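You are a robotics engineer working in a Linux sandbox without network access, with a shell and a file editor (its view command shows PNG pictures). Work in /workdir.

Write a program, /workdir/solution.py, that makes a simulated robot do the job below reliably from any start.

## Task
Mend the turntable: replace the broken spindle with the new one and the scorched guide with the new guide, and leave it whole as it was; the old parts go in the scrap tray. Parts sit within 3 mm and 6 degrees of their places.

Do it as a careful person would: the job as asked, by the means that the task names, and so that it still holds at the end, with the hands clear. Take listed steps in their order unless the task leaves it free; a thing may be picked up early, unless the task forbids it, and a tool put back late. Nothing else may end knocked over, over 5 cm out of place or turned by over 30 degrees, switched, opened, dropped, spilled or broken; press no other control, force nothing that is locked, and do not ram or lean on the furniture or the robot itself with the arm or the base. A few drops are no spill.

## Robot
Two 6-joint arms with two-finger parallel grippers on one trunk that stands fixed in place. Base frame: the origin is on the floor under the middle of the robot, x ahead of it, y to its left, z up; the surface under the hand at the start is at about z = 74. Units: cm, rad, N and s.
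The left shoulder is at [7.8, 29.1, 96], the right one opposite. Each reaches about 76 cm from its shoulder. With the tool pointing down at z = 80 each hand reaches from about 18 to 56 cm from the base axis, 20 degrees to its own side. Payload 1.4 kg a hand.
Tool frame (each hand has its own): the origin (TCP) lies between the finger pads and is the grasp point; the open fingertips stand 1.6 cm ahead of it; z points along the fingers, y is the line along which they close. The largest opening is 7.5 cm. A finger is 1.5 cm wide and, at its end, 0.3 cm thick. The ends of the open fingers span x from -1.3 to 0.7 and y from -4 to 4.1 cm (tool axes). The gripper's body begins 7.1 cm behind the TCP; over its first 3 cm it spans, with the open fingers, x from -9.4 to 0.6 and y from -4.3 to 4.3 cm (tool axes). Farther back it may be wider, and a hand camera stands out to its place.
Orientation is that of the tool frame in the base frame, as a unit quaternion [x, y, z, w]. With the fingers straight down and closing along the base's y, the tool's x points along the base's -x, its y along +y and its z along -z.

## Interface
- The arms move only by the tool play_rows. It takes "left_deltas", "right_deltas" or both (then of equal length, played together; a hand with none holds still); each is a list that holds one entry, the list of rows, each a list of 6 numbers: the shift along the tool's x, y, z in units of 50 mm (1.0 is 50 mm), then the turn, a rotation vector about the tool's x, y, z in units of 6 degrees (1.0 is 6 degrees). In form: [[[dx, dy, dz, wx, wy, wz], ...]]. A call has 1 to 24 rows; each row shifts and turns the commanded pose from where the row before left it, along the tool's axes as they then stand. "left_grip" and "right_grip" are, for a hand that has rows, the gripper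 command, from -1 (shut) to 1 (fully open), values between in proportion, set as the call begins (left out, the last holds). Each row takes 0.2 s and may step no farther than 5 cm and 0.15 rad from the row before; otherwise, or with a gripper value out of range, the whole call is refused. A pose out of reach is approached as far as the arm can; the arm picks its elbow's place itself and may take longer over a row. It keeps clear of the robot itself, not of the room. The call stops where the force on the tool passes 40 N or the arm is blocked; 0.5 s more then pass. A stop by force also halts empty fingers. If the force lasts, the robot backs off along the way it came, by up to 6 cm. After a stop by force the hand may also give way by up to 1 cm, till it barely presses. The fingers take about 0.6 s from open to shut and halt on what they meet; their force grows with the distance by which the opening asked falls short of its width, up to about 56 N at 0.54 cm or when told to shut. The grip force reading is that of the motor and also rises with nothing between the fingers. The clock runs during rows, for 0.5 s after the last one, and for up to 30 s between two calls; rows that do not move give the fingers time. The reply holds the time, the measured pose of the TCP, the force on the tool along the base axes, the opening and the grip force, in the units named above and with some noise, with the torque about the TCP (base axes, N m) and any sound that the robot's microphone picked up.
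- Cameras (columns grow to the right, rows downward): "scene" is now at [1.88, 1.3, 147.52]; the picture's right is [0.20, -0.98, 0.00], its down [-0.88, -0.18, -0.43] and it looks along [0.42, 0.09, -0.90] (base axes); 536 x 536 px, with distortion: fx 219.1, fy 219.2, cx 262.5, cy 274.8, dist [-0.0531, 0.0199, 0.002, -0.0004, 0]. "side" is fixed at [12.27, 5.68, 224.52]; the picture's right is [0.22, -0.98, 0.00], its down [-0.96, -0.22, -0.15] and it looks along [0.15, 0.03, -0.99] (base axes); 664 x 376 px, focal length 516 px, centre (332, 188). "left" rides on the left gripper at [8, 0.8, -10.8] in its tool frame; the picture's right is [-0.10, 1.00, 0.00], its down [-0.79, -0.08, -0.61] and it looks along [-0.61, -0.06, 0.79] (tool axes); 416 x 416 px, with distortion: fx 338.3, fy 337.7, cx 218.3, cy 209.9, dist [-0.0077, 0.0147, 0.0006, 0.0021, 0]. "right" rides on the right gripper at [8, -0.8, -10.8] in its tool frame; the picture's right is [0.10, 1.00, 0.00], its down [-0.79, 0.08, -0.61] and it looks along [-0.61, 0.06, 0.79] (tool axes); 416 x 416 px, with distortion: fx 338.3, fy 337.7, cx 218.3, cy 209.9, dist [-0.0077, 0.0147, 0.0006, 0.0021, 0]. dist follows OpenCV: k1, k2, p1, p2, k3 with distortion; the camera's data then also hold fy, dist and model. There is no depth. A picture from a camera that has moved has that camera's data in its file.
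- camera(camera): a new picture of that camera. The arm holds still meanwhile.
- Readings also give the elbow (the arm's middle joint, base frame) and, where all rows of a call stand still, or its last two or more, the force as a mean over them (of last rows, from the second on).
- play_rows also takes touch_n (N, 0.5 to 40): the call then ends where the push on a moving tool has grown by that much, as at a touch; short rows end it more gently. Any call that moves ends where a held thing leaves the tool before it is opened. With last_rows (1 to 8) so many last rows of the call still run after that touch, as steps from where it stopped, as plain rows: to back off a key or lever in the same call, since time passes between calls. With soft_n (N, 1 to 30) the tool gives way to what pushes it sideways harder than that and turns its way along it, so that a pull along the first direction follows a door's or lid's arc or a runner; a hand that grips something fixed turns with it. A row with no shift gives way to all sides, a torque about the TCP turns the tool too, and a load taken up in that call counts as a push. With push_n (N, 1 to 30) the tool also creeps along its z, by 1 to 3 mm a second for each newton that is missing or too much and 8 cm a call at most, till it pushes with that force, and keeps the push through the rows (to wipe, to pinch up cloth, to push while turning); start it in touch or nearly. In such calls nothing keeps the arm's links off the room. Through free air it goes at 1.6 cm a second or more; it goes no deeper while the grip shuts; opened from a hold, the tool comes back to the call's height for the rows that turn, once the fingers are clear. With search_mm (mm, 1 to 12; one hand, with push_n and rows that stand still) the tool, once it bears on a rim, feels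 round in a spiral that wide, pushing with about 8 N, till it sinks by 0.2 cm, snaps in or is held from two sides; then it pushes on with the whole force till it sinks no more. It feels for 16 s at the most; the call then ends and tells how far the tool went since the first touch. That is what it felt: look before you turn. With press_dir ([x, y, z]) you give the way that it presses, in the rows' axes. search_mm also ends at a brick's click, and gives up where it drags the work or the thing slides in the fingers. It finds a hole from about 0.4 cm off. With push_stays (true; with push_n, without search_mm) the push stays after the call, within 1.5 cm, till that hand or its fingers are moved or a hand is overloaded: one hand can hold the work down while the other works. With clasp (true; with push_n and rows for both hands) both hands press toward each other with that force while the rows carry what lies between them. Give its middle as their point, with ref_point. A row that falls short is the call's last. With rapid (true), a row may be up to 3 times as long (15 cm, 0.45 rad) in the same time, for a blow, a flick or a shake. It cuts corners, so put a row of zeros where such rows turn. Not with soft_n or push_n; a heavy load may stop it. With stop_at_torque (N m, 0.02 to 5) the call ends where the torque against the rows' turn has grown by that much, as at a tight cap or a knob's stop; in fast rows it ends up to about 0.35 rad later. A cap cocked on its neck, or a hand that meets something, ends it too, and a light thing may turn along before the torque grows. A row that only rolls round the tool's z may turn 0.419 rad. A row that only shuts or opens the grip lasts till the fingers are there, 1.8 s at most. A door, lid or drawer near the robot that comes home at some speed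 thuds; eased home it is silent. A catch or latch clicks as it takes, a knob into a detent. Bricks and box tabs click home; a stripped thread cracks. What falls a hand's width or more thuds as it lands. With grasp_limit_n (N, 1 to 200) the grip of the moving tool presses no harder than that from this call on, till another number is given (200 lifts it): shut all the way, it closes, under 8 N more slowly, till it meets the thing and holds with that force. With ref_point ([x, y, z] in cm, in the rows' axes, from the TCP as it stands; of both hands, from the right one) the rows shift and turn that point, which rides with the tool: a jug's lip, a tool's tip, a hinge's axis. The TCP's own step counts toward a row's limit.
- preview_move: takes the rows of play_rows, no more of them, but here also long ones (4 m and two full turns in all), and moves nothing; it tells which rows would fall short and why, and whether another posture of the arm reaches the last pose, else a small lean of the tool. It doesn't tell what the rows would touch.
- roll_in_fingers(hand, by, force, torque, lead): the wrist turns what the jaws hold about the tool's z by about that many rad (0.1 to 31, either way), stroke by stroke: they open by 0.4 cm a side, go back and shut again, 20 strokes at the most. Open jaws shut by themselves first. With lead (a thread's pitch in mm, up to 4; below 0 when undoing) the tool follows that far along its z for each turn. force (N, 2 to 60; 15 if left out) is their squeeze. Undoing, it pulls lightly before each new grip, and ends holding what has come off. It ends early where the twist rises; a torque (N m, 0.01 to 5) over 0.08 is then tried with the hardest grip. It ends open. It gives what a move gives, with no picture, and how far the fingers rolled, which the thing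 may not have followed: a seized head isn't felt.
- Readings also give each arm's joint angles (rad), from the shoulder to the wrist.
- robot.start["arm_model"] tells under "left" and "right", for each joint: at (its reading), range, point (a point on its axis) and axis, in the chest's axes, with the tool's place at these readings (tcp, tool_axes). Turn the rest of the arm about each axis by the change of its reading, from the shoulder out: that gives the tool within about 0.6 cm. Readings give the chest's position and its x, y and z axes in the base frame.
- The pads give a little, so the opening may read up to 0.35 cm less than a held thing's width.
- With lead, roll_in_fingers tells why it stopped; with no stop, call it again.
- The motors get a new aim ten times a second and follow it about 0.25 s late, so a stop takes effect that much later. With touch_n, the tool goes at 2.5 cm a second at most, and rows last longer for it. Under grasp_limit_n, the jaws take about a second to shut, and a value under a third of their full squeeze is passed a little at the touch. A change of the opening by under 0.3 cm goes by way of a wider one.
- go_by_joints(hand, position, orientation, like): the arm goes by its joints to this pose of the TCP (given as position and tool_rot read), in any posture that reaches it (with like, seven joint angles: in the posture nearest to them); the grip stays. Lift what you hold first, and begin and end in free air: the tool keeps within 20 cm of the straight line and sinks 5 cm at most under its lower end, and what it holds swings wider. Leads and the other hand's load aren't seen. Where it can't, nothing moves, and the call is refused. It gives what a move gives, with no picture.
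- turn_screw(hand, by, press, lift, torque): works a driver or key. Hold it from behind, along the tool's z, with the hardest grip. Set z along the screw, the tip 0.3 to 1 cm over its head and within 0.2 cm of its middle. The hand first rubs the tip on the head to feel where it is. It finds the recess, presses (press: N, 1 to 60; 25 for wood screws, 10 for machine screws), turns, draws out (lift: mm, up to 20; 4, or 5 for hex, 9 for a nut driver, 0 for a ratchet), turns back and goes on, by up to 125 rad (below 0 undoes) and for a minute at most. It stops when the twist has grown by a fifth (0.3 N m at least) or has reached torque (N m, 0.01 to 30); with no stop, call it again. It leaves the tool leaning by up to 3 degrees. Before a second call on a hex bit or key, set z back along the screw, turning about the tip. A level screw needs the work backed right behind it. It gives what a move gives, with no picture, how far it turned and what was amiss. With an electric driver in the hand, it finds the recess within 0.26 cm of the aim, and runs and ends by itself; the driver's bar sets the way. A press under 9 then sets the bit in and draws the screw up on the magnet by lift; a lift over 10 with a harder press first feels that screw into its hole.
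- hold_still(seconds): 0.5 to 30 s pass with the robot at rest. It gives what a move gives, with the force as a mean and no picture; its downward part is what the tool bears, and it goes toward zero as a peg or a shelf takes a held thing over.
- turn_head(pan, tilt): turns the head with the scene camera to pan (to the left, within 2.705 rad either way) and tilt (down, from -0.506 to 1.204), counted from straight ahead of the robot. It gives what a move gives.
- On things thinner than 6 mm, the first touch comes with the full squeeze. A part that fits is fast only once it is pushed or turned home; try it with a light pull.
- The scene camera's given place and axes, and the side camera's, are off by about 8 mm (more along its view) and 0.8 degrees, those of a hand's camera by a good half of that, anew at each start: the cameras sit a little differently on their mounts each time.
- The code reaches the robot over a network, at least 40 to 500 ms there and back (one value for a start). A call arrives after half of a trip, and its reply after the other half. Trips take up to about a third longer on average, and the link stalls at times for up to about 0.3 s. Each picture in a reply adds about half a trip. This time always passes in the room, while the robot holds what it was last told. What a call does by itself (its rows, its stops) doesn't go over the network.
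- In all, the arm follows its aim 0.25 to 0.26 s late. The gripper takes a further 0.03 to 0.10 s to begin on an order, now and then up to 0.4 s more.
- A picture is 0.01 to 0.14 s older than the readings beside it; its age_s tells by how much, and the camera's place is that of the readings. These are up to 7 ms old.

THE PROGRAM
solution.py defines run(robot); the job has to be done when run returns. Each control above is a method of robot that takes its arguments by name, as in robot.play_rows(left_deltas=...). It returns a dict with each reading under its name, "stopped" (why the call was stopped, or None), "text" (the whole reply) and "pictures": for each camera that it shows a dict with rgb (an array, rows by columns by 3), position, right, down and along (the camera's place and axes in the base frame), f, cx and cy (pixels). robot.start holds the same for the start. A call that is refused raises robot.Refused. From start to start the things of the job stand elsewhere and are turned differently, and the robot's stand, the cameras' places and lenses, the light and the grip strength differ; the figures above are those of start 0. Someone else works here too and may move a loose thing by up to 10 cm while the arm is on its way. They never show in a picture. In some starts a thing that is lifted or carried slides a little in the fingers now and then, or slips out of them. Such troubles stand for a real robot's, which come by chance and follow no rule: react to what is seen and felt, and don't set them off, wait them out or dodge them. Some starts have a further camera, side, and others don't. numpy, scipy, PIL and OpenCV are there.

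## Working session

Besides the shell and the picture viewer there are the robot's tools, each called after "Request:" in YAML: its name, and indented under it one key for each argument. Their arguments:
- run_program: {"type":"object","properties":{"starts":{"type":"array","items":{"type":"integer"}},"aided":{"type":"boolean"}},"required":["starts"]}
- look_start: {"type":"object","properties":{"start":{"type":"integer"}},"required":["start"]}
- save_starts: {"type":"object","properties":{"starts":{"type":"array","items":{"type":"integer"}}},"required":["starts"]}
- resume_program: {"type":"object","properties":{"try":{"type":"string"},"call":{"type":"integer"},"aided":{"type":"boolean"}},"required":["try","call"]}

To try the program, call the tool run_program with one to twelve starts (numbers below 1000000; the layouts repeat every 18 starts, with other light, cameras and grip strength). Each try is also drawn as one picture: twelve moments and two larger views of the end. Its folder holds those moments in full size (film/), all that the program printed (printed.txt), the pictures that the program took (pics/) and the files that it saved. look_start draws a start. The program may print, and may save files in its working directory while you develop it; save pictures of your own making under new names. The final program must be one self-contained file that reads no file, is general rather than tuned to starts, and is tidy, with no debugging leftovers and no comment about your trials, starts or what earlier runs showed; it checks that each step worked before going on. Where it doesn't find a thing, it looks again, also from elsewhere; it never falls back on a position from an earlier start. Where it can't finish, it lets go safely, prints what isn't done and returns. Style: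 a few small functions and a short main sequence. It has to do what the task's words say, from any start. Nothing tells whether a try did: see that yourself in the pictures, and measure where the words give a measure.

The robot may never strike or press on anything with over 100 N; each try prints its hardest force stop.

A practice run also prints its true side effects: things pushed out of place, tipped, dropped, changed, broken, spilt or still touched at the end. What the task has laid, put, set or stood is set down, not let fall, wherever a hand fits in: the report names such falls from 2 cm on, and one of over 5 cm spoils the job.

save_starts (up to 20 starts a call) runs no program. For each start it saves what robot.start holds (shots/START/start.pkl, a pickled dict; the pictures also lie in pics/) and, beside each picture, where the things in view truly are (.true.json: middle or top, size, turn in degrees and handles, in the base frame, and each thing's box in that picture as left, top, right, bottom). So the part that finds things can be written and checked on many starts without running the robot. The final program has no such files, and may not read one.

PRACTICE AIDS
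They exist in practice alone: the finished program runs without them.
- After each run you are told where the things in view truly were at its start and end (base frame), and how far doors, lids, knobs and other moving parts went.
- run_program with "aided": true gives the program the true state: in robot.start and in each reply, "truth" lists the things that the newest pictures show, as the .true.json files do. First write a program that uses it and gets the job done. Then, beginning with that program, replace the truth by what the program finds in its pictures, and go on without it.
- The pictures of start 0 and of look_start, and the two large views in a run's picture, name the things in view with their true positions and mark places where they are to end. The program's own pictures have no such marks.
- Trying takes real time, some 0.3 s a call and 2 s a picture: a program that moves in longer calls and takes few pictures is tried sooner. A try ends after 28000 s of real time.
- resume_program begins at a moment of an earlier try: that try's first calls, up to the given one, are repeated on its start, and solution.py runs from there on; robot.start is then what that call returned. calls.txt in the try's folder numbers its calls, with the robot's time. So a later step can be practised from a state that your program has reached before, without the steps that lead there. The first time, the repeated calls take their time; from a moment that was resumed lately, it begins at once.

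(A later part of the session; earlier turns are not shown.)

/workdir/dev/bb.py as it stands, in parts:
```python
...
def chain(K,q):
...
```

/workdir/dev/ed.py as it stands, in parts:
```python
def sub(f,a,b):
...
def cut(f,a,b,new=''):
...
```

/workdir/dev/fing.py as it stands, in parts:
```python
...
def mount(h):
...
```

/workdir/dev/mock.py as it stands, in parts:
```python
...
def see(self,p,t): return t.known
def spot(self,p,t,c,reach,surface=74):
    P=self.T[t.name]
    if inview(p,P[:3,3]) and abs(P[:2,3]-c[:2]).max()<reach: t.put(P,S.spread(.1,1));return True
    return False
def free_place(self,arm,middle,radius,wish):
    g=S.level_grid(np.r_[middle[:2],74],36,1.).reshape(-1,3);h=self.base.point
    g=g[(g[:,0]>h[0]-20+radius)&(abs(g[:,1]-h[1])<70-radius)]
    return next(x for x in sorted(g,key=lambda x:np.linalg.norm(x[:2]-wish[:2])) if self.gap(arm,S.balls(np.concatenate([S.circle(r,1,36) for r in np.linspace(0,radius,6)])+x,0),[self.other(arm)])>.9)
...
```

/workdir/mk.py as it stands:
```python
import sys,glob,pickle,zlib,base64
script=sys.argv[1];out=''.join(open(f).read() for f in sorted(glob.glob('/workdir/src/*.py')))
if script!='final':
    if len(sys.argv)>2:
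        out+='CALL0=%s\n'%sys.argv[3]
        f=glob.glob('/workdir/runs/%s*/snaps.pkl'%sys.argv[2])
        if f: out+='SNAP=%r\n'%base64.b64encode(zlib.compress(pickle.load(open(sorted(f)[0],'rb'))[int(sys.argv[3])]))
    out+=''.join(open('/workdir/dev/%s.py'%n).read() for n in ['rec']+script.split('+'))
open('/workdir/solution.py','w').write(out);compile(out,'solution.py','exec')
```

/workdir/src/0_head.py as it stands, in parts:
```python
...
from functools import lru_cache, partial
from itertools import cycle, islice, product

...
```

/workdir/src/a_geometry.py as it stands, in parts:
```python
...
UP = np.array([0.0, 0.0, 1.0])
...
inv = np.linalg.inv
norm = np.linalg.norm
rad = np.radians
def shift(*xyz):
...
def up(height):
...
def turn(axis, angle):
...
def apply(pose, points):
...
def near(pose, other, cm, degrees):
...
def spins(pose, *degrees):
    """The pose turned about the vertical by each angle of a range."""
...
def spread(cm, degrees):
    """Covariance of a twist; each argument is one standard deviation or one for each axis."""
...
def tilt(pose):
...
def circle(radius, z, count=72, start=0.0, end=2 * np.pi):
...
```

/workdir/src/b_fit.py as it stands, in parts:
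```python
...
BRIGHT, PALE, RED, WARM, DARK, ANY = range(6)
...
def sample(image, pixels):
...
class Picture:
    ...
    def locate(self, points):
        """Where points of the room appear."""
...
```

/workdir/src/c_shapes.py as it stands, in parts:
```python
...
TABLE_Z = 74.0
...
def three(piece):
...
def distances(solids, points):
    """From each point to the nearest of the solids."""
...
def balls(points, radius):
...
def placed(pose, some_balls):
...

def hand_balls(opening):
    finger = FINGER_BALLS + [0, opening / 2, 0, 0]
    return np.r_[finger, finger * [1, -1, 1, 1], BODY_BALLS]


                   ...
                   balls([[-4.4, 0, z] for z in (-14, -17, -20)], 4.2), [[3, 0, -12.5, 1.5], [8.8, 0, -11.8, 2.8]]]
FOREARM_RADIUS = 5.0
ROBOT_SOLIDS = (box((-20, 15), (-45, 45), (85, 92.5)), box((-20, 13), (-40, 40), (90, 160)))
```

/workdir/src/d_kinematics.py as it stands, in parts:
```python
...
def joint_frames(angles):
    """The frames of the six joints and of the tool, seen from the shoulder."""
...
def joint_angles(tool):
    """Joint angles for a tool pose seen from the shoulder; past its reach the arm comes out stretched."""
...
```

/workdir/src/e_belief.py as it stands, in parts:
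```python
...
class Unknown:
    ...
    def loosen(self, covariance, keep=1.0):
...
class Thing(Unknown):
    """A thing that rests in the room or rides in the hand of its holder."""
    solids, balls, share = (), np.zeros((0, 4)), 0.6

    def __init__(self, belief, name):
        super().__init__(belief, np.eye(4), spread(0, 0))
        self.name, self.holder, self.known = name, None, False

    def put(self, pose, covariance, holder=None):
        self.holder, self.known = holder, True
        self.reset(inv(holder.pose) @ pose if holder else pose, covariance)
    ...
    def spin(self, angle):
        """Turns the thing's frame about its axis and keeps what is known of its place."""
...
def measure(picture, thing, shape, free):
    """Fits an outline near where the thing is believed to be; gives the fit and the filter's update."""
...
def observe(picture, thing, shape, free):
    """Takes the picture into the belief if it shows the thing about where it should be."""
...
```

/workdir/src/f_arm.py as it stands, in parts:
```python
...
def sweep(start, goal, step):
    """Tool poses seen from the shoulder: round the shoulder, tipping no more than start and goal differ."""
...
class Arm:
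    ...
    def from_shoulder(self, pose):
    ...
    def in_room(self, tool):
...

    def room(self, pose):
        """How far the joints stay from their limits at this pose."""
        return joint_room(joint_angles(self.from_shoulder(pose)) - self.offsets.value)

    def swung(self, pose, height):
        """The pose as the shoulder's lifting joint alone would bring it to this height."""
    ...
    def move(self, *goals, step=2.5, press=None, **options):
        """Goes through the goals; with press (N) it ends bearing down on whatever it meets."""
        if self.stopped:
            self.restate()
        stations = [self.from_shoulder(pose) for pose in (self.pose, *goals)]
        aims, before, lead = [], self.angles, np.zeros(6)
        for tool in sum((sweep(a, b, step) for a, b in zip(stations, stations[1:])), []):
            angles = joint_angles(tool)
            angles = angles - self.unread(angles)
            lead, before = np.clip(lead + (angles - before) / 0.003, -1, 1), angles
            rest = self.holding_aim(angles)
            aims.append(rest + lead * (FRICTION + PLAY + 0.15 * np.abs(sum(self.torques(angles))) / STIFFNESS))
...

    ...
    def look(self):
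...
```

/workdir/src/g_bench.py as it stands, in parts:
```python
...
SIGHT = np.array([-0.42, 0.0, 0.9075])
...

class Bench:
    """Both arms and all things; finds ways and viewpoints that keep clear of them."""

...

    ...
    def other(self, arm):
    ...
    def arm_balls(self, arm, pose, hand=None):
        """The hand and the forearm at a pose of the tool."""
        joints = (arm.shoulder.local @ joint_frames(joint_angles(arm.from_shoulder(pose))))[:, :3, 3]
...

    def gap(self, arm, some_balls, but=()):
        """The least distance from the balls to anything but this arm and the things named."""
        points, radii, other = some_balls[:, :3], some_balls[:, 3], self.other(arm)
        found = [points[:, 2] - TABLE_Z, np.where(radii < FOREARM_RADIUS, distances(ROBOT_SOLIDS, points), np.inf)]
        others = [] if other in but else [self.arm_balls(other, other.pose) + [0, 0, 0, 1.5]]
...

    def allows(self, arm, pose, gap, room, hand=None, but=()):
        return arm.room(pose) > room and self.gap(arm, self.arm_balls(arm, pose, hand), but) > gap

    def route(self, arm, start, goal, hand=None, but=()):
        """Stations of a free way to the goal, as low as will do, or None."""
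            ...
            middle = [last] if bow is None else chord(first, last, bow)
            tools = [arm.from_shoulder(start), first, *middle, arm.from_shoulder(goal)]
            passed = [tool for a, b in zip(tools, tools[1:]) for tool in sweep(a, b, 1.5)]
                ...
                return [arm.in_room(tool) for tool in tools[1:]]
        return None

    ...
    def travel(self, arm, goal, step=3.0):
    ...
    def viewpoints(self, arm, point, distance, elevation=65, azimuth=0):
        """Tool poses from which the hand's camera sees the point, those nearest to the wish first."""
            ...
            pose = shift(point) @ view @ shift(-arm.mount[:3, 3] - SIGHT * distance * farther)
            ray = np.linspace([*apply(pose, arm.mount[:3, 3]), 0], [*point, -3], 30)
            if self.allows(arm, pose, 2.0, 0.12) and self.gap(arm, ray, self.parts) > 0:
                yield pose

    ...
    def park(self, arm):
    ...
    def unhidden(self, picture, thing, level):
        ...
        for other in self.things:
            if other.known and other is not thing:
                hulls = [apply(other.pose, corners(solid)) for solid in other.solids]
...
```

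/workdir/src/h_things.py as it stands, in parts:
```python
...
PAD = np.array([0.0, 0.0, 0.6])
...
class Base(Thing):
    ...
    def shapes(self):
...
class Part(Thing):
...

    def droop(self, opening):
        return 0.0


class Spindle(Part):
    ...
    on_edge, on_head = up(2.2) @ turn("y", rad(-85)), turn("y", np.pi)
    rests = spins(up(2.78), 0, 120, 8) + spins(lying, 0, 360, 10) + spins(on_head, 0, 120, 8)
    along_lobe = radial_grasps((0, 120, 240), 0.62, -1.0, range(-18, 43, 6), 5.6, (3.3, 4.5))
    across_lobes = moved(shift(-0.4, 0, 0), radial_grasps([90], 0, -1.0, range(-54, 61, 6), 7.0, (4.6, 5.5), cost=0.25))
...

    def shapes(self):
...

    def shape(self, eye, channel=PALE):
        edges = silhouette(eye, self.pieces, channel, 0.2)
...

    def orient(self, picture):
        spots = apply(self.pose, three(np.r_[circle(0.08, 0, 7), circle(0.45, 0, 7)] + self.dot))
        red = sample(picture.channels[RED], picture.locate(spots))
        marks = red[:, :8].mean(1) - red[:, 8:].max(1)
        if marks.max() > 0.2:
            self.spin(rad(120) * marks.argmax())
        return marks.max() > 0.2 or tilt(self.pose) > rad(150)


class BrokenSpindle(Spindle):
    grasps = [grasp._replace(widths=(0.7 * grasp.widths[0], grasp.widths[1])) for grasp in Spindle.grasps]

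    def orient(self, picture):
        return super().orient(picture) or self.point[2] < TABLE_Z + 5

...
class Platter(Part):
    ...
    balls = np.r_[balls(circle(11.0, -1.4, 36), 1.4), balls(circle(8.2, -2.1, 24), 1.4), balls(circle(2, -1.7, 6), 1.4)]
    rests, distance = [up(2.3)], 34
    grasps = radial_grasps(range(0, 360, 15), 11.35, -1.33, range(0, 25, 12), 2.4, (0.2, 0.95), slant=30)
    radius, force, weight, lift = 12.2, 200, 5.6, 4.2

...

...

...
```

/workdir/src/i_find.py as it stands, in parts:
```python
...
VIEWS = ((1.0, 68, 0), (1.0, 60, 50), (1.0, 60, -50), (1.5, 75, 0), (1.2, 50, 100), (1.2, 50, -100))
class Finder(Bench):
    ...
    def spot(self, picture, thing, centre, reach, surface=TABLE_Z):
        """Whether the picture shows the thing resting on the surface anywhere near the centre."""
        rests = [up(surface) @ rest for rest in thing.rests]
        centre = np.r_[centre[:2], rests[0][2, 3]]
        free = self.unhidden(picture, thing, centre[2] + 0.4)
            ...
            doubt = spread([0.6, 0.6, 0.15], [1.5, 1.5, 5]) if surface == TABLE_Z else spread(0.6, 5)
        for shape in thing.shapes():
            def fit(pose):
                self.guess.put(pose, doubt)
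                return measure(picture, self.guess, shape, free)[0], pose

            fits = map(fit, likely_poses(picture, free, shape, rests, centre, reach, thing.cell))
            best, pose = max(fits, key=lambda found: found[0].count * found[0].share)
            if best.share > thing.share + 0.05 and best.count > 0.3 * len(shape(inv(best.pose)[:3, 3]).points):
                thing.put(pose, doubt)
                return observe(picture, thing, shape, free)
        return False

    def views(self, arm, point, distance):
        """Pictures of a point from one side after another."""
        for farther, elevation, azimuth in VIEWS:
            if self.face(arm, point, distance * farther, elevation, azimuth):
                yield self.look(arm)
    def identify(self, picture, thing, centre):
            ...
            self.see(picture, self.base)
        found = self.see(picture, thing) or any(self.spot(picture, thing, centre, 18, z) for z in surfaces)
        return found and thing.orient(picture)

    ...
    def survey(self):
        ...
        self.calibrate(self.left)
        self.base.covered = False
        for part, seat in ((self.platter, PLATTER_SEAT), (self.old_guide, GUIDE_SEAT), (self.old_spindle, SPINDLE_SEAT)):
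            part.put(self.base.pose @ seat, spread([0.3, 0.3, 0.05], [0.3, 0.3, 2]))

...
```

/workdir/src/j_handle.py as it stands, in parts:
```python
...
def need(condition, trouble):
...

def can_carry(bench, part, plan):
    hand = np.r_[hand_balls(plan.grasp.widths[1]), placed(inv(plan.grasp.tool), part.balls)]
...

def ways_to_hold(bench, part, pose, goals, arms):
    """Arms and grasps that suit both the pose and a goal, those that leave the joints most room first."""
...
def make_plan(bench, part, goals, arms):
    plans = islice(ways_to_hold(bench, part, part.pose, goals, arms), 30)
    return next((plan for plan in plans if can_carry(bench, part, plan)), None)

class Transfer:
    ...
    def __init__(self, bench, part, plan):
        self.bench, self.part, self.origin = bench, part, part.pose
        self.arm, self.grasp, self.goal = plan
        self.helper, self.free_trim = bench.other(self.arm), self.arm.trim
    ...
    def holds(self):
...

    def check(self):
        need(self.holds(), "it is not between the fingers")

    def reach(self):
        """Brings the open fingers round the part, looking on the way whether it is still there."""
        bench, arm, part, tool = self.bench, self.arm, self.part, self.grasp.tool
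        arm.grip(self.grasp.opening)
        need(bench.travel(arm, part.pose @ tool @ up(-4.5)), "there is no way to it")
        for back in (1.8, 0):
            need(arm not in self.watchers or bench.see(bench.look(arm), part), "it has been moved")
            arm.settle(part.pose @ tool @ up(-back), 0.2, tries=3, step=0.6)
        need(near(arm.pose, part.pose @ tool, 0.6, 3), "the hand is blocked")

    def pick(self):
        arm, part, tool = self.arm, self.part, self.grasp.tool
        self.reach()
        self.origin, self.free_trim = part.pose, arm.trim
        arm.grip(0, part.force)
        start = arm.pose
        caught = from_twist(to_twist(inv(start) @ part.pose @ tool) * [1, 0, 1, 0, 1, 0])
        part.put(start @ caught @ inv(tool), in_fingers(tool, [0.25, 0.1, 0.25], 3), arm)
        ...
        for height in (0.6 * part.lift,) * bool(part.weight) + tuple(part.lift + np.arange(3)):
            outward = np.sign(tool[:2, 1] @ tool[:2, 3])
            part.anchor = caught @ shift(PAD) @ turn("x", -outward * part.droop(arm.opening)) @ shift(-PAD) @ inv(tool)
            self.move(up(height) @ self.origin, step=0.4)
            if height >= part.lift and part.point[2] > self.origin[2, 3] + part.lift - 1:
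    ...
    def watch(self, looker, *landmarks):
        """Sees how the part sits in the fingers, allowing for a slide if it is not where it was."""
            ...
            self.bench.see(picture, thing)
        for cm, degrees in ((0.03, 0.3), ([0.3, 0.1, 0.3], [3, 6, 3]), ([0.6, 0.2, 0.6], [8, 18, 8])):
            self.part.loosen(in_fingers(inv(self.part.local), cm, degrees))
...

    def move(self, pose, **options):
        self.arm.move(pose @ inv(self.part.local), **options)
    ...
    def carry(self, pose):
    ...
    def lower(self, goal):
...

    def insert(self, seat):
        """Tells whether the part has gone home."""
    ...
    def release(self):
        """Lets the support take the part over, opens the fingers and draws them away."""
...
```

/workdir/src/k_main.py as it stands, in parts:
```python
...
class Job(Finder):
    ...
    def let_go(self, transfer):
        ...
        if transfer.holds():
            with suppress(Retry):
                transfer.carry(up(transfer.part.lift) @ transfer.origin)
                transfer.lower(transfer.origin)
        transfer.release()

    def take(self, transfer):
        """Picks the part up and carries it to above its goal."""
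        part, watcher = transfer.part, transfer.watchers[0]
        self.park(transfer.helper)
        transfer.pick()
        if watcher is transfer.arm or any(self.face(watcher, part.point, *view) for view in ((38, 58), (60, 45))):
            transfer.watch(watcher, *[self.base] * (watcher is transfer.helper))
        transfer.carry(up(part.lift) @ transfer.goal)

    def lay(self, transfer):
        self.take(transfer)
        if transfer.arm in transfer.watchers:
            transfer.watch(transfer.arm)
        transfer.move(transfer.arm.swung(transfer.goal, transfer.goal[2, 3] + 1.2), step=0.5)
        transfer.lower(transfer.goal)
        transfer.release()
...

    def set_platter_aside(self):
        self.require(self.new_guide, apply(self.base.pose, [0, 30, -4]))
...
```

View /workdir/v/a.png

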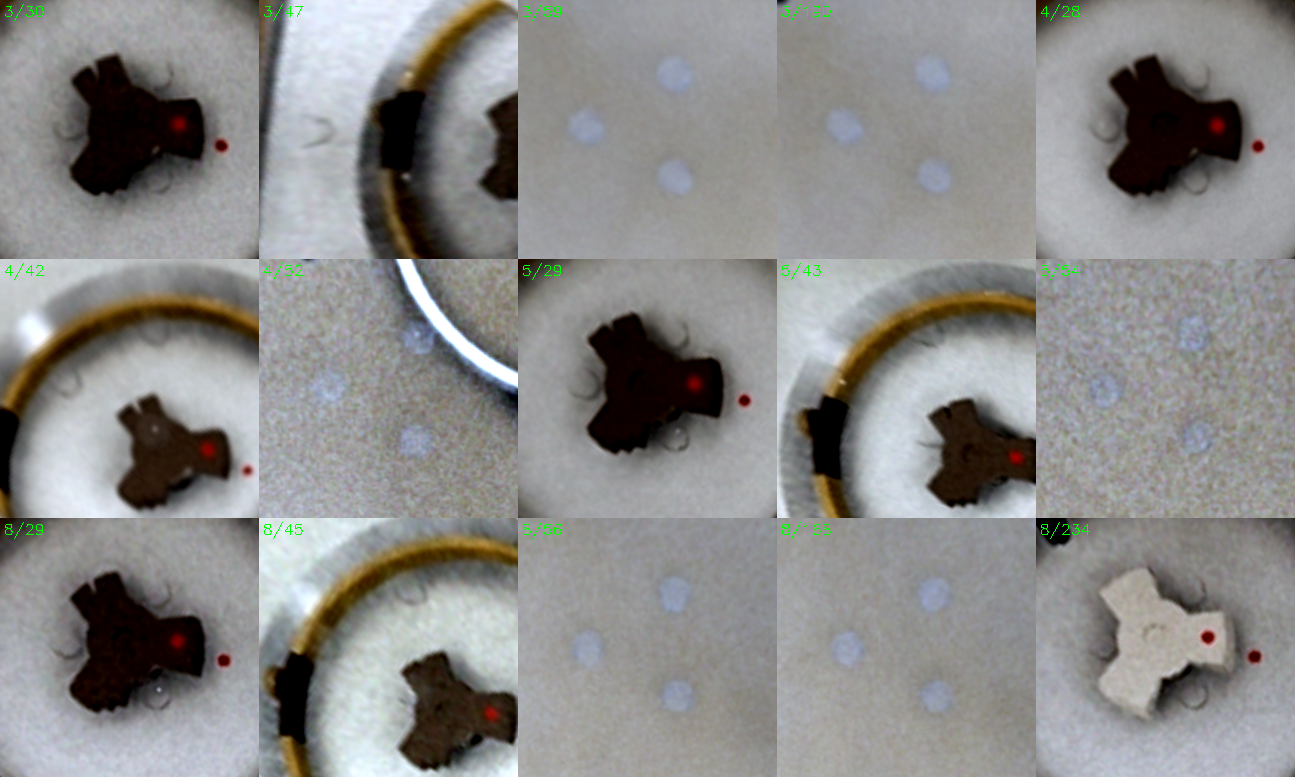

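```bash
cd /workdir/dev; cat > e.py <<'E'
from ed import *
# shapes / solids
sub('src/c_shapes.py','''def hand_balls(opening):''','''def clearance(some_balls, other_balls):
    return (cdist(some_balls[:, :3], other_balls[:, :3]) - some_balls[:, 3:] - other_balls[:, 3]).min()


def hand_balls(opening):''')
sub('src/c_shapes.py','FOREARM_RADIUS = 5.0','LINK_RADIUS = 5.0')
sub('src/e_belief.py',"solids, balls, share = (), np.zeros((0, 4)), 0.6","solids, balls, share, clear = (), np.zeros((0, 4)), 0.6, False")
sub('src/e_belief.py','''    def orient(self''','''    def stances(self):
        """Lists of the poses in which it may rest on a surface, to be tried in turn."""
        return (self.rests,)

    def orient(self''')
# arm
sub('src/f_arm.py','''        stations = [self.from_shoulder(pose) for pose in (self.pose, *goals)]
''','')
sub('src/f_arm.py',"for tool in sum((sweep(a, b, step) for a, b in zip(stations, stations[1:])), []):","for tool in map(self.from_shoulder, self.path([self.pose, *goals], step)):")
sub('src/f_arm.py','''    def room(self, pose):''','''    def path(self, stations, step):
        """The poses that the tool passes on its way through the stations."""
        tools = [self.from_shoulder(pose) for pose in stations]
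        return [self.in_room(tool) for start, goal in zip(tools, tools[1:]) for tool in sweep(start, goal, step)]

    def room(self, pose):''')
# bench
cut('src/g_bench.py','''        """The hand and the forearm''','''    def gap''','''        """The hand and the arm's links at a pose of the tool."""
        joints = (arm.shoulder.local @ joint_frames(joint_angles(arm.from_shoulder(pose))))[:, :3, 3]
        links = balls(np.linspace(joints[1:3], joints[2:4], 7)[1:].reshape(-1, 3), LINK_RADIUS)
        return np.r_[placed(pose, self.hand(arm) if hand is None else hand), links]

''')
cut('src/g_bench.py','''        found = [points[:, 2] - TABLE_Z''','''    def allows''','''        found = [points[:, 2] - TABLE_Z, np.where(radii < LINK_RADIUS, distances(ROBOT_SOLIDS, points), np.inf)]
        others = [] if other in but else [self.arm_balls(other, other.pose) + [0, 0, 0, 1.5]]
        for thing in self.things:
            if thing.known and not thing.holder and thing not in but:
                if thing.solids:
                    found.append(distances(thing.solids, apply(inv(thing.pose), points)))
                else:
                    others.append(placed(thing.pose, thing.balls))
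        return min([(np.min(found, 0) - radii).min()] + [clearance(some_balls, group) for group in others])

''')
cut('src/g_bench.py','''            tools = [arm.from_shoulder(start), first''','''        return None''','''            way = [arm.in_room(tool) for tool in (first, *middle)] + [goal]
            passed = arm.path([start, *way], 1.5)
            if all(self.allows(arm, pose, gap, room, hand, but) for pose in passed[3::6] + passed):
                return way
''')
sub('src/g_bench.py','''            ray = np.linspace([*apply(pose, arm.mount[:3, 3]), 0], [*point, -3], 30)
            if self.allows(arm, pose, 2.0, 0.12) and self.gap(arm, ray, self.parts) > 0:''','''            if self.allows(arm, pose, 2.0, 0.12) and self.gap(arm, sight_line(arm, pose, point), self.parts) > 0:''')
sub('src/g_bench.py','''class Bench:''','''def sight_line(arm, pose, point):
    """Balls from the camera to a point; near that they may be in the way of other things."""
    return np.linspace([*apply(pose, arm.mount[:3, 3]), 0], [*point, -3], 30)


def faces(arm, point, distance):
    """Whether the hand's camera has a good view of the point from where it is."""
    seen = apply(inv(arm.pose), point) - arm.mount[:3, 3]
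    return 0.65 * distance < norm(seen) < 1.7 * distance and seen @ SIGHT > 0.99 * norm(seen)


class Bench:''')
sub('src/g_bench.py',"if other.known and other is not thing:","if other.known and other is not thing and not (other.clear and thing in self.parts):")
# things
sub('src/h_things.py'," + spins(on_head, 0, 120, 8)\n","\n")
sub('src/h_things.py','''    def shape(self, eye, channel=PALE):''','''    def stances(self):
        return self.rests, spins(self.on_head, 0, 120, 8)

    def shape(self, eye, channel=PALE):''')
sub('src/h_things.py',"return marks.max() > 0.2 or tilt(self.pose) > rad(150)","return (marks.max() > 0.2) != (tilt(self.pose) > rad(150))")
sub('src/h_things.py',"    rests, distance = [up(2.3)], 34\n","    lugs = np.concatenate(three(np.r_[circle(0.3, -2, 8), circle(0.5, -2, 16)] + [0, 2.05, 0]))\n    rests, distance, clear = [up(2.3)], 34, True\n")
cut('src/h_things.py','''    def droop(self, opening):
        """The sloping''',None,'''    def orient(self, picture):
        """Over the table its lugs show as pale spots."""
        if self.point[2] < TABLE_Z + 4:
            angles = rad(np.arange(-60, 60))
            spots = np.array([apply(self.pose @ turn("z", angle), self.lugs) for angle in angles])
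            pale = sample(picture.channels[PALE], picture.locate(spots))
            self.spin(angles[np.clip(pale / np.median(pale), 0.9, 1.2).mean(1).argmax()])
        return True

    def droop(self, opening):
        """The sloping rim wedges between the fingers: the wider they stay, the lower its far side hangs."""
        return rad(np.interp(opening, (0.4, 0.55, 0.7, 1.0), (-5, 0, 1.5, 13)))

''')
# finder
sub('src/i_find.py','''        rests = [up(surface) @ rest for rest in thing.rests]
        centre = np.r_[centre[:2], rests[0][2, 3]]''','''        centre = np.r_[centre[:2], surface + thing.rests[0][2, 3]]''')
sub('src/i_find.py','''        for shape in thing.shapes():
            def fit(pose):
                self.guess.put(pose, doubt)
                return measure(picture, self.guess, shape, free)[0], pose

            fits''','''
        def fit(pose):
            self.guess.put(pose, doubt)
            return measure(picture, self.guess, shape, free)[0], pose

        for stance, shape in product(thing.stances(), thing.shapes()):
            rests = [up(surface) @ rest for rest in stance]
            fits''')
sub('src/i_find.py','''                return observe(picture, thing, shape, free)
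''','''                if observe(picture, thing, shape, free) and thing.orient(picture):
                    return True
''')
sub('src/i_find.py','''        found = self.see(picture, thing) or any(self.spot(picture, thing, centre, 18, z) for z in surfaces)
        return found and thing.orient(picture)''','''        if self.see(picture, thing) and thing.orient(picture):
            return True
        return any(self.spot(picture, thing, centre, 18, z) for z in surfaces)''')
sub('src/i_find.py','''        for farther, elevation, azimuth in VIEWS:
''','''        ready = faces(arm, point, distance)
        if ready:
            yield self.look(arm)
        for farther, elevation, azimuth in VIEWS[ready:]:
''')
sub('src/i_find.py',"ready = faces(arm, point, distance)","ready = bool(faces(arm, point, distance))")
sub('src/i_find.py','''        self.base.covered = False
''','''        self.base.covered = False
        self.base.loosen(spread([0.15, 0.15, 0.03], [0, 0, 0.2]))
''')
sub('src/i_find.py',"spread([0.3, 0.3, 0.05], [0.3, 0.3, 2]))","spread([0.5, 0.5, 0.1], [0.5, 0.5, 2]))")
# transfer
cut('src/j_handle.py',"def can_carry","def ways_to_hold",'''def carrying_way(bench, part, plan):
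    """Balls for the arm and its load at each pose of a free way from the part to its goal; empty if none."""
    hand = np.r_[hand_balls(plan.grasp.widths[1]), placed(inv(plan.grasp.tool), part.balls)]
    start, end = (up(part.lift) @ pose @ plan.grasp.tool for pose in (part.pose, plan.goal))
    way = bench.route(plan.arm, start, end, hand, [part, bench.other(plan.arm)])
    stations = [up(-part.lift) @ start, *way, up(-part.lift) @ end, up(3) @ end] if way else []
    return [bench.arm_balls(plan.arm, pose, hand) for pose in plan.arm.path(stations, 5.0)]


''')
sub('src/j_handle.py',"if can_carry(bench, part, plan)","if carrying_way(bench, part, plan)")
sub('src/j_handle.py','''        self.bench, self.part, self.origin = bench, part, part.pose
''','''        self.bench, self.part, self.plan = bench, part, plan
        self.origin, self.droop = part.pose, 0.0
''')
cut('src/j_handle.py',"    def check(self)","    def reach",'''    def check(self):
        """Makes sure that the part is still held, and follows how it hangs."""
        need(self.holds(), "it is not between the fingers")
        part, tool, before = self.part, self.grasp.tool, self.droop
        self.droop = -np.sign(tool[:2, 1] @ tool[:2, 3]) * part.droop(self.arm.opening)
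        part.anchor = shift(PAD) @ turn("x", self.droop - before) @ shift(-PAD) @ part.anchor

    def post_helper(self):
        """Stands the other hand's camera over the base, clear of the way that this hand is going to take."""
        bench, helper, point = self.bench, self.helper, self.bench.base.point + UP
        way, distance = carrying_way(bench, self.part, self.plan), self.part.distance + 4
        views = chain([helper.pose] * bool(faces(helper, point, distance)), bench.viewpoints(helper, point, distance, 62))
        clear = (view for view in views if clearance(bench.arm_balls(helper, view), np.concatenate(way)) > 4
                 and clearance(sight_line(helper, view, point), way[-2]) > 1)
        if any(near(helper.pose, view, 0.01, 0.1) or bench.travel(helper, view) for view in islice(clear, 6)):
            bench.see(bench.look(helper), bench.base)
        else:
            bench.park(helper)

''')
sub('src/j_handle.py','''            outward = np.sign(tool[:2, 1] @ tool[:2, 3])
            part.anchor = caught @ shift(PAD) @ turn("x", -outward * part.droop(arm.opening)) @ shift(-PAD) @ inv(tool)
''','')
sub('src/j_handle.py','''        for cm, degrees in ((0.03, 0.3)''','''        before = self.bench.belief.covariance.copy()
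        for cm, degrees in ((0.03, 0.3)''')
sub('src/j_handle.py','''                return True
        return False

    def move''','''                return True
        self.bench.belief.covariance = before
        return False

    def move''')
sub('src/j_handle.py','''    def insert(self''','''    def set_down(self, goal):
        self.carry(up(self.part.lift) @ goal)
        self.glance()
        self.move(self.arm.swung(goal, goal[2, 3] + 1.2), step=0.5)
        self.lower(goal)

    def insert(self''')
sub('src/j_handle.py','''    def move(self, pose''','''    def glance(self):
        if self.arm in self.watchers:
            self.watch(self.arm)

    def move(self, pose''')
sub('src/0_head.py',"import cycle","import chain, cycle")
cut('src/k_main.py',"            with suppress(Retry):","    def set_platter_aside",'''            with suppress(Retry):
                transfer.set_down(transfer.origin)
        transfer.release()

    def lay(self, transfer):
        self.park(transfer.helper)
        transfer.pick()
        transfer.glance()
        transfer.set_down(transfer.goal)
        transfer.release()

    def fit(self, seat, transfer):
        transfer.post_helper()
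        transfer.pick()
        transfer.glance()
        transfer.carry(up(transfer.part.lift) @ transfer.goal)
        need(any(transfer.insert(seat) for _ in range(3)), "it does not go home")
        transfer.release()

''')
E
python e.py; python mock.py 4 8 9 5 3 2 13 1
```

```text
4 10s calls 112 pics 54 rows 1220 | gp:l o2 0.59/32 1.01/32 | bs:r o6 0.59/12 0.50/12 | ns:r o6 0.62/12 0.59/12 | sg:r o2 0.55/12 0.81/12 | ng:l o2 1.02/24 0.63/24 | gp:l o2 1.01/32 0.59/32
8 12s calls 116 pics 54 rows 1318 | gp:l o2 0.79/32 0.96/32 | bs:r o6 0.90/12 1.02/12 | ns:r o6 0.38/12 0.90/12 | sg:r o2 0.86/12 1.12/12 | ng:l o2 1.09/12 0.74/12 | gp:l o2 0.96/32 0.79/32
9 10s calls 114 pics 54 rows 1252 | gp:l o2 0.50/32 0.99/32 | bs:r o6 0.81/12 0.86/12 | ns:r o6 0.70/12 0.81/12 | sg:r o2 0.75/12 1.00/12 | ng:l o2 1.10/12 0.65/12 | gp:l o2 0.99/32 0.50/32
5 12s calls 118 pics 54 rows 1293 | gp:l o2 0.73/32 0.99/32 | bs:r o6 0.89/12 0.99/12 | ns:r o6 0.51/12 0.29/12 | sg:r o2 0.82/12 0.88/12 | ng:l o2 0.62/12 0.90/12 | gp:l o2 0.99/32 0.73/32
3 12s calls 116 pics 54 rows 1354 | gp:l o2 0.56/32 0.80/32 | bs:r o6 0.62/18 1.09/18 | ns:r o6 0.63/18 0.62/18 | sg:r o2 0.59/12 1.04/12 | ng:l o2 0.52/12 0.56/12 | gp:l o2 0.80/32 0.56/32
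2 11s calls 117 pics 54 rows 1317 | gp:l o2 0.70/32 0.64/32 | bs:r o6 0.54/24 0.78/24 | ns:r o6 0.63/24 0.54/24 | sg:r o2 0.57/12 0.91/12 | ng:l o2 1.06/12 0.74/12 | gp:l o2 0.64/32 0.70/32
13 12s calls 117 pics 54 rows 1332 | gp:l o2 0.61/32 0.53/32 | bs:r o6 0.59/24 1.05/24 | ns:r o6 0.51/24 0.46/24 | sg:r o2 0.55/12 1.03/12 | ng:l o2 0.63/12 0.72/12 | gp:l o2 0.53/32 0.61/32
1 14s calls 116 pics 54 rows 1383 | gp:l o2 0.61/32 0.94/32 | bs:r o6 0.54/24 1.10/24 | ns:r o6 0.37/24 0.34/24 | sg:r o2 0.55/12 1.03/12 | ng:l o2 0.93/12 0.91/12 | gp:l o2 0.94/32 0.61/32
```

```bash
cd /workdir && python mk.py z0 && wc -l src/* solution.py && cat src/k_main.py
```

```text
    10 src/0_head.py
    87 src/a_geometry.py
   221 src/b_fit.py
    91 src/c_shapes.py
    54 src/d_kinematics.py
   108 src/e_belief.py
   194 src/f_arm.py
   139 src/g_bench.py
   195 src/h_things.py
   122 src/i_find.py
   192 src/j_handle.py
   117 src/k_main.py
  1613 solution.py
  3143 total


# ---------------------------------------------------------------- the job

ATTEMPTS = 4


class Job(Finder):
    """The steps of the repair; each is repeated until the pictures show it done."""

    def bring(self, part, arrived, goals, arms, set_down):
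        """Takes the part to one of the goals, by way of the bare table if no grasp suits both ends."""
        for _ in range(ATTEMPTS):
            self.require(part)
            if arrived():
                return
            poses = goals()
            plan, finish = make_plan(self, part, poses, arms), set_down
            if plan is None:
                plan, finish = self.plan_regrasp(part, poses, arms), self.lay
            transfer = Transfer(self, part, plan)
            try:
                finish(transfer)
            except Retry as trouble:
                print(f"{part.name}: {trouble}; trying again")
                self.let_go(transfer)
        raise GiveUp(f"the {part.name} does not get to its place")

    def plan_regrasp(self, part, goals, arms):
        """A plan that stands the part on the table so that it can be taken on, or at least tips it over."""
        wish = apply(self.base.pose, [-12, 34 * arms[0].outward, -5])
        place = shift(self.free_place(arms[0], wish, part.radius + 2, wish))
        stands = spins(place @ part.rests[0], 0, 360, 15)
        choices = [[pose for pose in stands if any(ways_to_hold(self, part, pose, goals, arms))]]
        if tilt(part.pose) > rad(20):
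            choices += [stands, spins(place @ part.on_edge, 0, 360, 15)]
        plan = next(filter(None, (make_plan(self, part, poses, arms) for poses in choices)), None)
        if plan is None:
            raise GiveUp(f"no hand can take the {part.name}")
        return plan

    def let_go(self, transfer):
        """Puts a part that is still held back where it was taken from, and frees the hand."""
        if transfer.holds():
            with suppress(Retry):
                transfer.set_down(transfer.origin)
        transfer.release()

    def lay(self, transfer):
        self.park(transfer.helper)
        transfer.pick()
        transfer.glance()
        transfer.set_down(transfer.goal)
        transfer.release()

    def fit(self, seat, transfer):
        transfer.post_helper()
        transfer.pick()
        transfer.glance()
        transfer.carry(up(transfer.part.lift) @ transfer.goal)
        need(any(transfer.insert(seat) for _ in range(3)), "it does not go home")
        transfer.release()

    def set_platter_aside(self):
        self.require(self.new_guide, apply(self.base.pose, [0, 30, -4]))

        def goals():
            place = self.free_place(self.left, apply(self.base.pose, [0, 48, -5]), Platter.radius + 1.8, [38, 45])
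            return spins(shift(place) @ Platter.rests[0], 0, 360, 10)

        self.bring(self.platter, lambda: self.platter.point[2] < TABLE_Z + 3, goals, [self.left], self.lay)

    def scrap(self, part):
        def arrived():
            return (np.abs(apply(inv(self.tray.pose) @ part.pose, part.balls[:, :3])) < [11.3, 12.3, 3]).all()

        def goals():
            return spins(self.tray.pose @ up(-2.6) @ part.rests[0], 0, 360, 15)

        self.require(self.tray)
        self.bring(part, arrived, goals, [self.right, self.left], self.lay)

    def install(self, part, seat, turns, arms):
        def seats():
            return [seat @ turn("z", rad(angle)) for angle in turns]

        def arrived():
            return any(near(part.pose, self.base.pose @ place, 0.25, 4) for place in seats())

        def fit(transfer):
            self.fit(min(seats(), key=lambda place: norm(to_twist(inv(transfer.goal) @ self.base.pose @ place))), transfer)

        self.bring(part, arrived, lambda: [self.base.pose @ place for place in seats()], arms, fit)

    def replace_spindle(self):
        self.scrap(self.old_spindle)
        self.require(self.new_spindle, apply(self.base.pose, [-14, -27, -3]))
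        self.install(self.new_spindle, SPINDLE_SEAT, [0], [self.right, self.left])

    def find_old_guide(self):
        if not any(self.see(picture, self.base) and self.spot(picture, self.old_guide, self.base.point, 1.0, self.base.point[2] - 0.5)
                   for picture in self.views(self.right, self.base.point, 30)):
            raise GiveUp("the scorched guide is not to be seen")
        self.guide_seat = GUIDE_SEAT @ turn("z", yaw(inv(self.base.pose) @ self.old_guide.pose))

    def replace_guide(self):
        self.scrap(self.old_guide)
        self.install(self.new_guide, self.guide_seat, [0, 120, 240], [self.left, self.right])

    def put_platter_back(self):
        self.install(self.platter, PLATTER_SEAT, [0], [self.left, self.right])


def run(robot):
    job = Job(robot)
    for step in (job.survey, job.set_platter_aside, job.find_old_guide, job.replace_spindle, job.replace_guide, job.put_platter_back):
        step()
```

```bash
cd /workdir && cat src/j_handle.py
```

```text
# ---------------------------------------------------------------- picking and placing

LEAST_ROOM = 0.12
Plan = namedtuple("Plan", "arm grasp goal")


class Retry(Exception):
    """A step did not work and is to be begun again."""


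def need(condition, trouble):
    if not condition:
        raise Retry(trouble)


def in_fingers(tool, cm, degrees):
    """Doubt about a part's pose, given along and about the axes of the tool that holds it."""
    slopes = adjoint(tool @ shift(PAD))
    return slopes @ spread(cm, degrees) @ slopes.T


def hand_fits(bench, arm, part, pose, grasp):
    """Whether the open hand has room at a part with this pose; toward the fingertips it needs less."""
    tool = pose @ grasp.tool
    hand = bench.arm_balls(arm, tool, hand_balls(grasp.opening))
    hand[:, 3] += np.minimum(0.1 * norm(hand[:, :3] - tool[:3, 3], axis=1), 1.3) - 0.35
    return bench.gap(arm, hand, [part, bench.other(arm)]) > 0


def carrying_way(bench, part, plan):
    """Balls for the arm and its load at each pose of a free way from the part to its goal; empty if none."""
    hand = np.r_[hand_balls(plan.grasp.widths[1]), placed(inv(plan.grasp.tool), part.balls)]
    start, end = (up(part.lift) @ pose @ plan.grasp.tool for pose in (part.pose, plan.goal))
    way = bench.route(plan.arm, start, end, hand, [part, bench.other(plan.arm)])
    stations = [up(-part.lift) @ start, *way, up(-part.lift) @ end, up(3) @ end] if way else []
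    return [bench.arm_balls(plan.arm, pose, hand) for pose in plan.arm.path(stations, 5.0)]


def ways_to_hold(bench, part, pose, goals, arms):
    """Arms and grasps that suit both the pose and a goal, those that leave the joints most room first."""
    options = []
    turns = [norm(to_twist(inv(pose) @ goal)[3:]) for goal in goals]
    for (rank, arm), grasp in product(enumerate(arms), part.grasps):
        room = min(arm.room(pose @ grasp.tool), 0.5)
        if room > LEAST_ROOM and hand_fits(bench, arm, part, pose, grasp):
            for goal, angle in zip(goals, turns):
                least = min(room, arm.room(goal @ grasp.tool))
                if least > LEAST_ROOM:
                    options.append((grasp.cost + 0.02 * angle + 0.2 * rank - least, Plan(arm, grasp, goal)))
    plans = (plan for _, plan in sorted(options, key=lambda option: option[0]))
    return (plan for plan in plans if hand_fits(bench, plan.arm, part, plan.goal, plan.grasp))


def make_plan(bench, part, goals, arms):
    plans = islice(ways_to_hold(bench, part, part.pose, goals, arms), 30)
    return next((plan for plan in plans if carrying_way(bench, part, plan)), None)


class Transfer:
    """One hand takes one part from where it lies to a goal."""

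    def __init__(self, bench, part, plan):
        self.bench, self.part, self.plan = bench, part, plan
        self.origin, self.droop = part.pose, 0.0
        self.arm, self.grasp, self.goal = plan
        self.helper, self.free_trim = bench.other(self.arm), self.arm.trim
        self.watchers = [self.helper] if part is bench.platter else [self.arm, self.helper]

    def holds(self):
        return self.part.holder is self.arm and self.grasp.widths[0] < self.arm.opening < self.grasp.widths[1]

    def check(self):
        """Makes sure that the part is still held, and follows how it hangs."""
        need(self.holds(), "it is not between the fingers")
        part, tool, before = self.part, self.grasp.tool, self.droop
        self.droop = -np.sign(tool[:2, 1] @ tool[:2, 3]) * part.droop(self.arm.opening)
        part.anchor = shift(PAD) @ turn("x", self.droop - before) @ shift(-PAD) @ part.anchor

    def post_helper(self):
        """Stands the other hand's camera over the base, clear of the way that this hand is going to take."""
        bench, helper, point = self.bench, self.helper, self.bench.base.point + UP
        way, distance = carrying_way(bench, self.part, self.plan), self.part.distance + 4
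        views = chain([helper.pose] * bool(faces(helper, point, distance)), bench.viewpoints(helper, point, distance, 62))
        clear = (view for view in views if clearance(bench.arm_balls(helper, view), np.concatenate(way)) > 4
                 and clearance(sight_line(helper, view, point), way[-2]) > 1)
        if any(near(helper.pose, view, 0.01, 0.1) or bench.travel(helper, view) for view in islice(clear, 6)):
            bench.see(bench.look(helper), bench.base)
        else:
            bench.park(helper)

    def reach(self):
        """Brings the open fingers round the part, looking on the way whether it is still there."""
        bench, arm, part, tool = self.bench, self.arm, self.part, self.grasp.tool
        arm.grip(self.grasp.opening)
        need(bench.travel(arm, part.pose @ tool @ up(-4.5)), "there is no way to it")
        for back in (1.8, 0):
            need(arm not in self.watchers or bench.see(bench.look(arm), part), "it has been moved")
            arm.settle(part.pose @ tool @ up(-back), 0.2, tries=3, step=0.6)
        need(near(arm.pose, part.pose @ tool, 0.6, 3), "the hand is blocked")

    def pick(self):
        arm, part, tool = self.arm, self.part, self.grasp.tool
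        self.reach()
        self.origin, self.free_trim = part.pose, arm.trim
        arm.grip(0, part.force)
        start = arm.pose
        caught = from_twist(to_twist(inv(start) @ part.pose @ tool) * [1, 0, 1, 0, 1, 0])
        part.put(start @ caught @ inv(tool), in_fingers(tool, [0.25, 0.1, 0.25], 3), arm)
        self.check()
        arm.load = (apply(part.local, -1.5 * UP), part.weight)
        for height in (0.6 * part.lift,) * bool(part.weight) + tuple(part.lift + np.arange(3)):
            self.move(up(height) @ self.origin, step=0.4)
            if height >= part.lift and part.point[2] > self.origin[2, 3] + part.lift - 1:
                return
        raise Retry("it does not come loose")

    def watch(self, looker, *landmarks):
        """Sees how the part sits in the fingers, allowing for a slide if it is not where it was."""
        picture = self.bench.look(looker)
        for thing in landmarks:
            self.bench.see(picture, thing)
        before = self.bench.belief.covariance.copy()
        for cm, degrees in ((0.03, 0.3), ([0.3, 0.1, 0.3], [3, 6, 3]), ([0.6, 0.2, 0.6], [8, 18, 8])):
            self.part.loosen(in_fingers(inv(self.part.local), cm, degrees))
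            if self.bench.see(picture, self.part):
                return True
        self.bench.belief.covariance = before
        return False

    def glance(self):
        if self.arm in self.watchers:
            self.watch(self.arm)

    def move(self, pose, **options):
        self.arm.move(pose @ inv(self.part.local), **options)
        self.check()

    def carry(self, pose):
        arrived = self.bench.travel(self.arm, pose @ inv(self.part.local), 1.5 if self.part.weight else 2.0)
        self.check()
        need(arrived, "its way is blocked")

    def steer(self, goal):
        """Holds the part where the shoulder can swing it down onto the goal while the other joints stick."""
        arm, part = self.arm, self.part
        for _ in range(7):
            hover, landing = arm.swung(goal, goal[2, 3] + part.hover), arm.swung(part.pose, goal[2, 3])
            if near(landing, goal, 0.08, 1.5) and near(part.pose, hover, 0.35, 3):
                return
            self.move(arm.nudged(part.pose, hover[:3, 3]) if near(landing, goal, 0.6, 1.2) else hover, step=0.5)

    def align(self, seat):
        """Steers the part over its seat on the base by pictures that show both."""
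        base, seen = self.bench.base, 0
        for looker in islice(cycle(self.watchers[::-1]), 6):
            if self.watch(looker, base):
                seen += 1
                self.steer(up(self.part.entry) @ base.pose @ seat)
            if seen == 3:
                break
        need(seen, "it is not to be seen in the fingers")

    def lower(self, goal):
        self.move(self.arm.swung(self.part.pose, goal[2, 3] - 0.2), step=0.25, press=1.0)

    def set_down(self, goal):
        self.carry(up(self.part.lift) @ goal)
        self.glance()
        self.move(self.arm.swung(goal, goal[2, 3] + 1.2), step=0.5)
        self.lower(goal)

    def insert(self, seat):
        """Tells whether the part has gone home."""
        base, part = self.bench.base, self.part
        self.align(seat)
        self.lower(up(part.entry) @ base.pose @ seat)
        if part.entry:
            self.move(base.pose @ seat, step=0.25, press=part.press)
        return near(part.pose, base.pose @ seat, 0.7, 8)

    def release(self):
        """Lets the support take the part over, opens the fingers and draws them away."""
        arm, part, pose = self.arm, self.part, self.arm.pose
        if part.holder:
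            part.put(part.pose, spread(0.4, 3))
        if arm.load[1]:
            arm.load, arm.trim = NO_LOAD, self.free_trim
            arm.move(pose, press=0)
        arm.grip(self.grasp.opening)
        arm.move(pose @ up(-2.5), up(3) @ pose @ up(-3.5), step=0.6)
```

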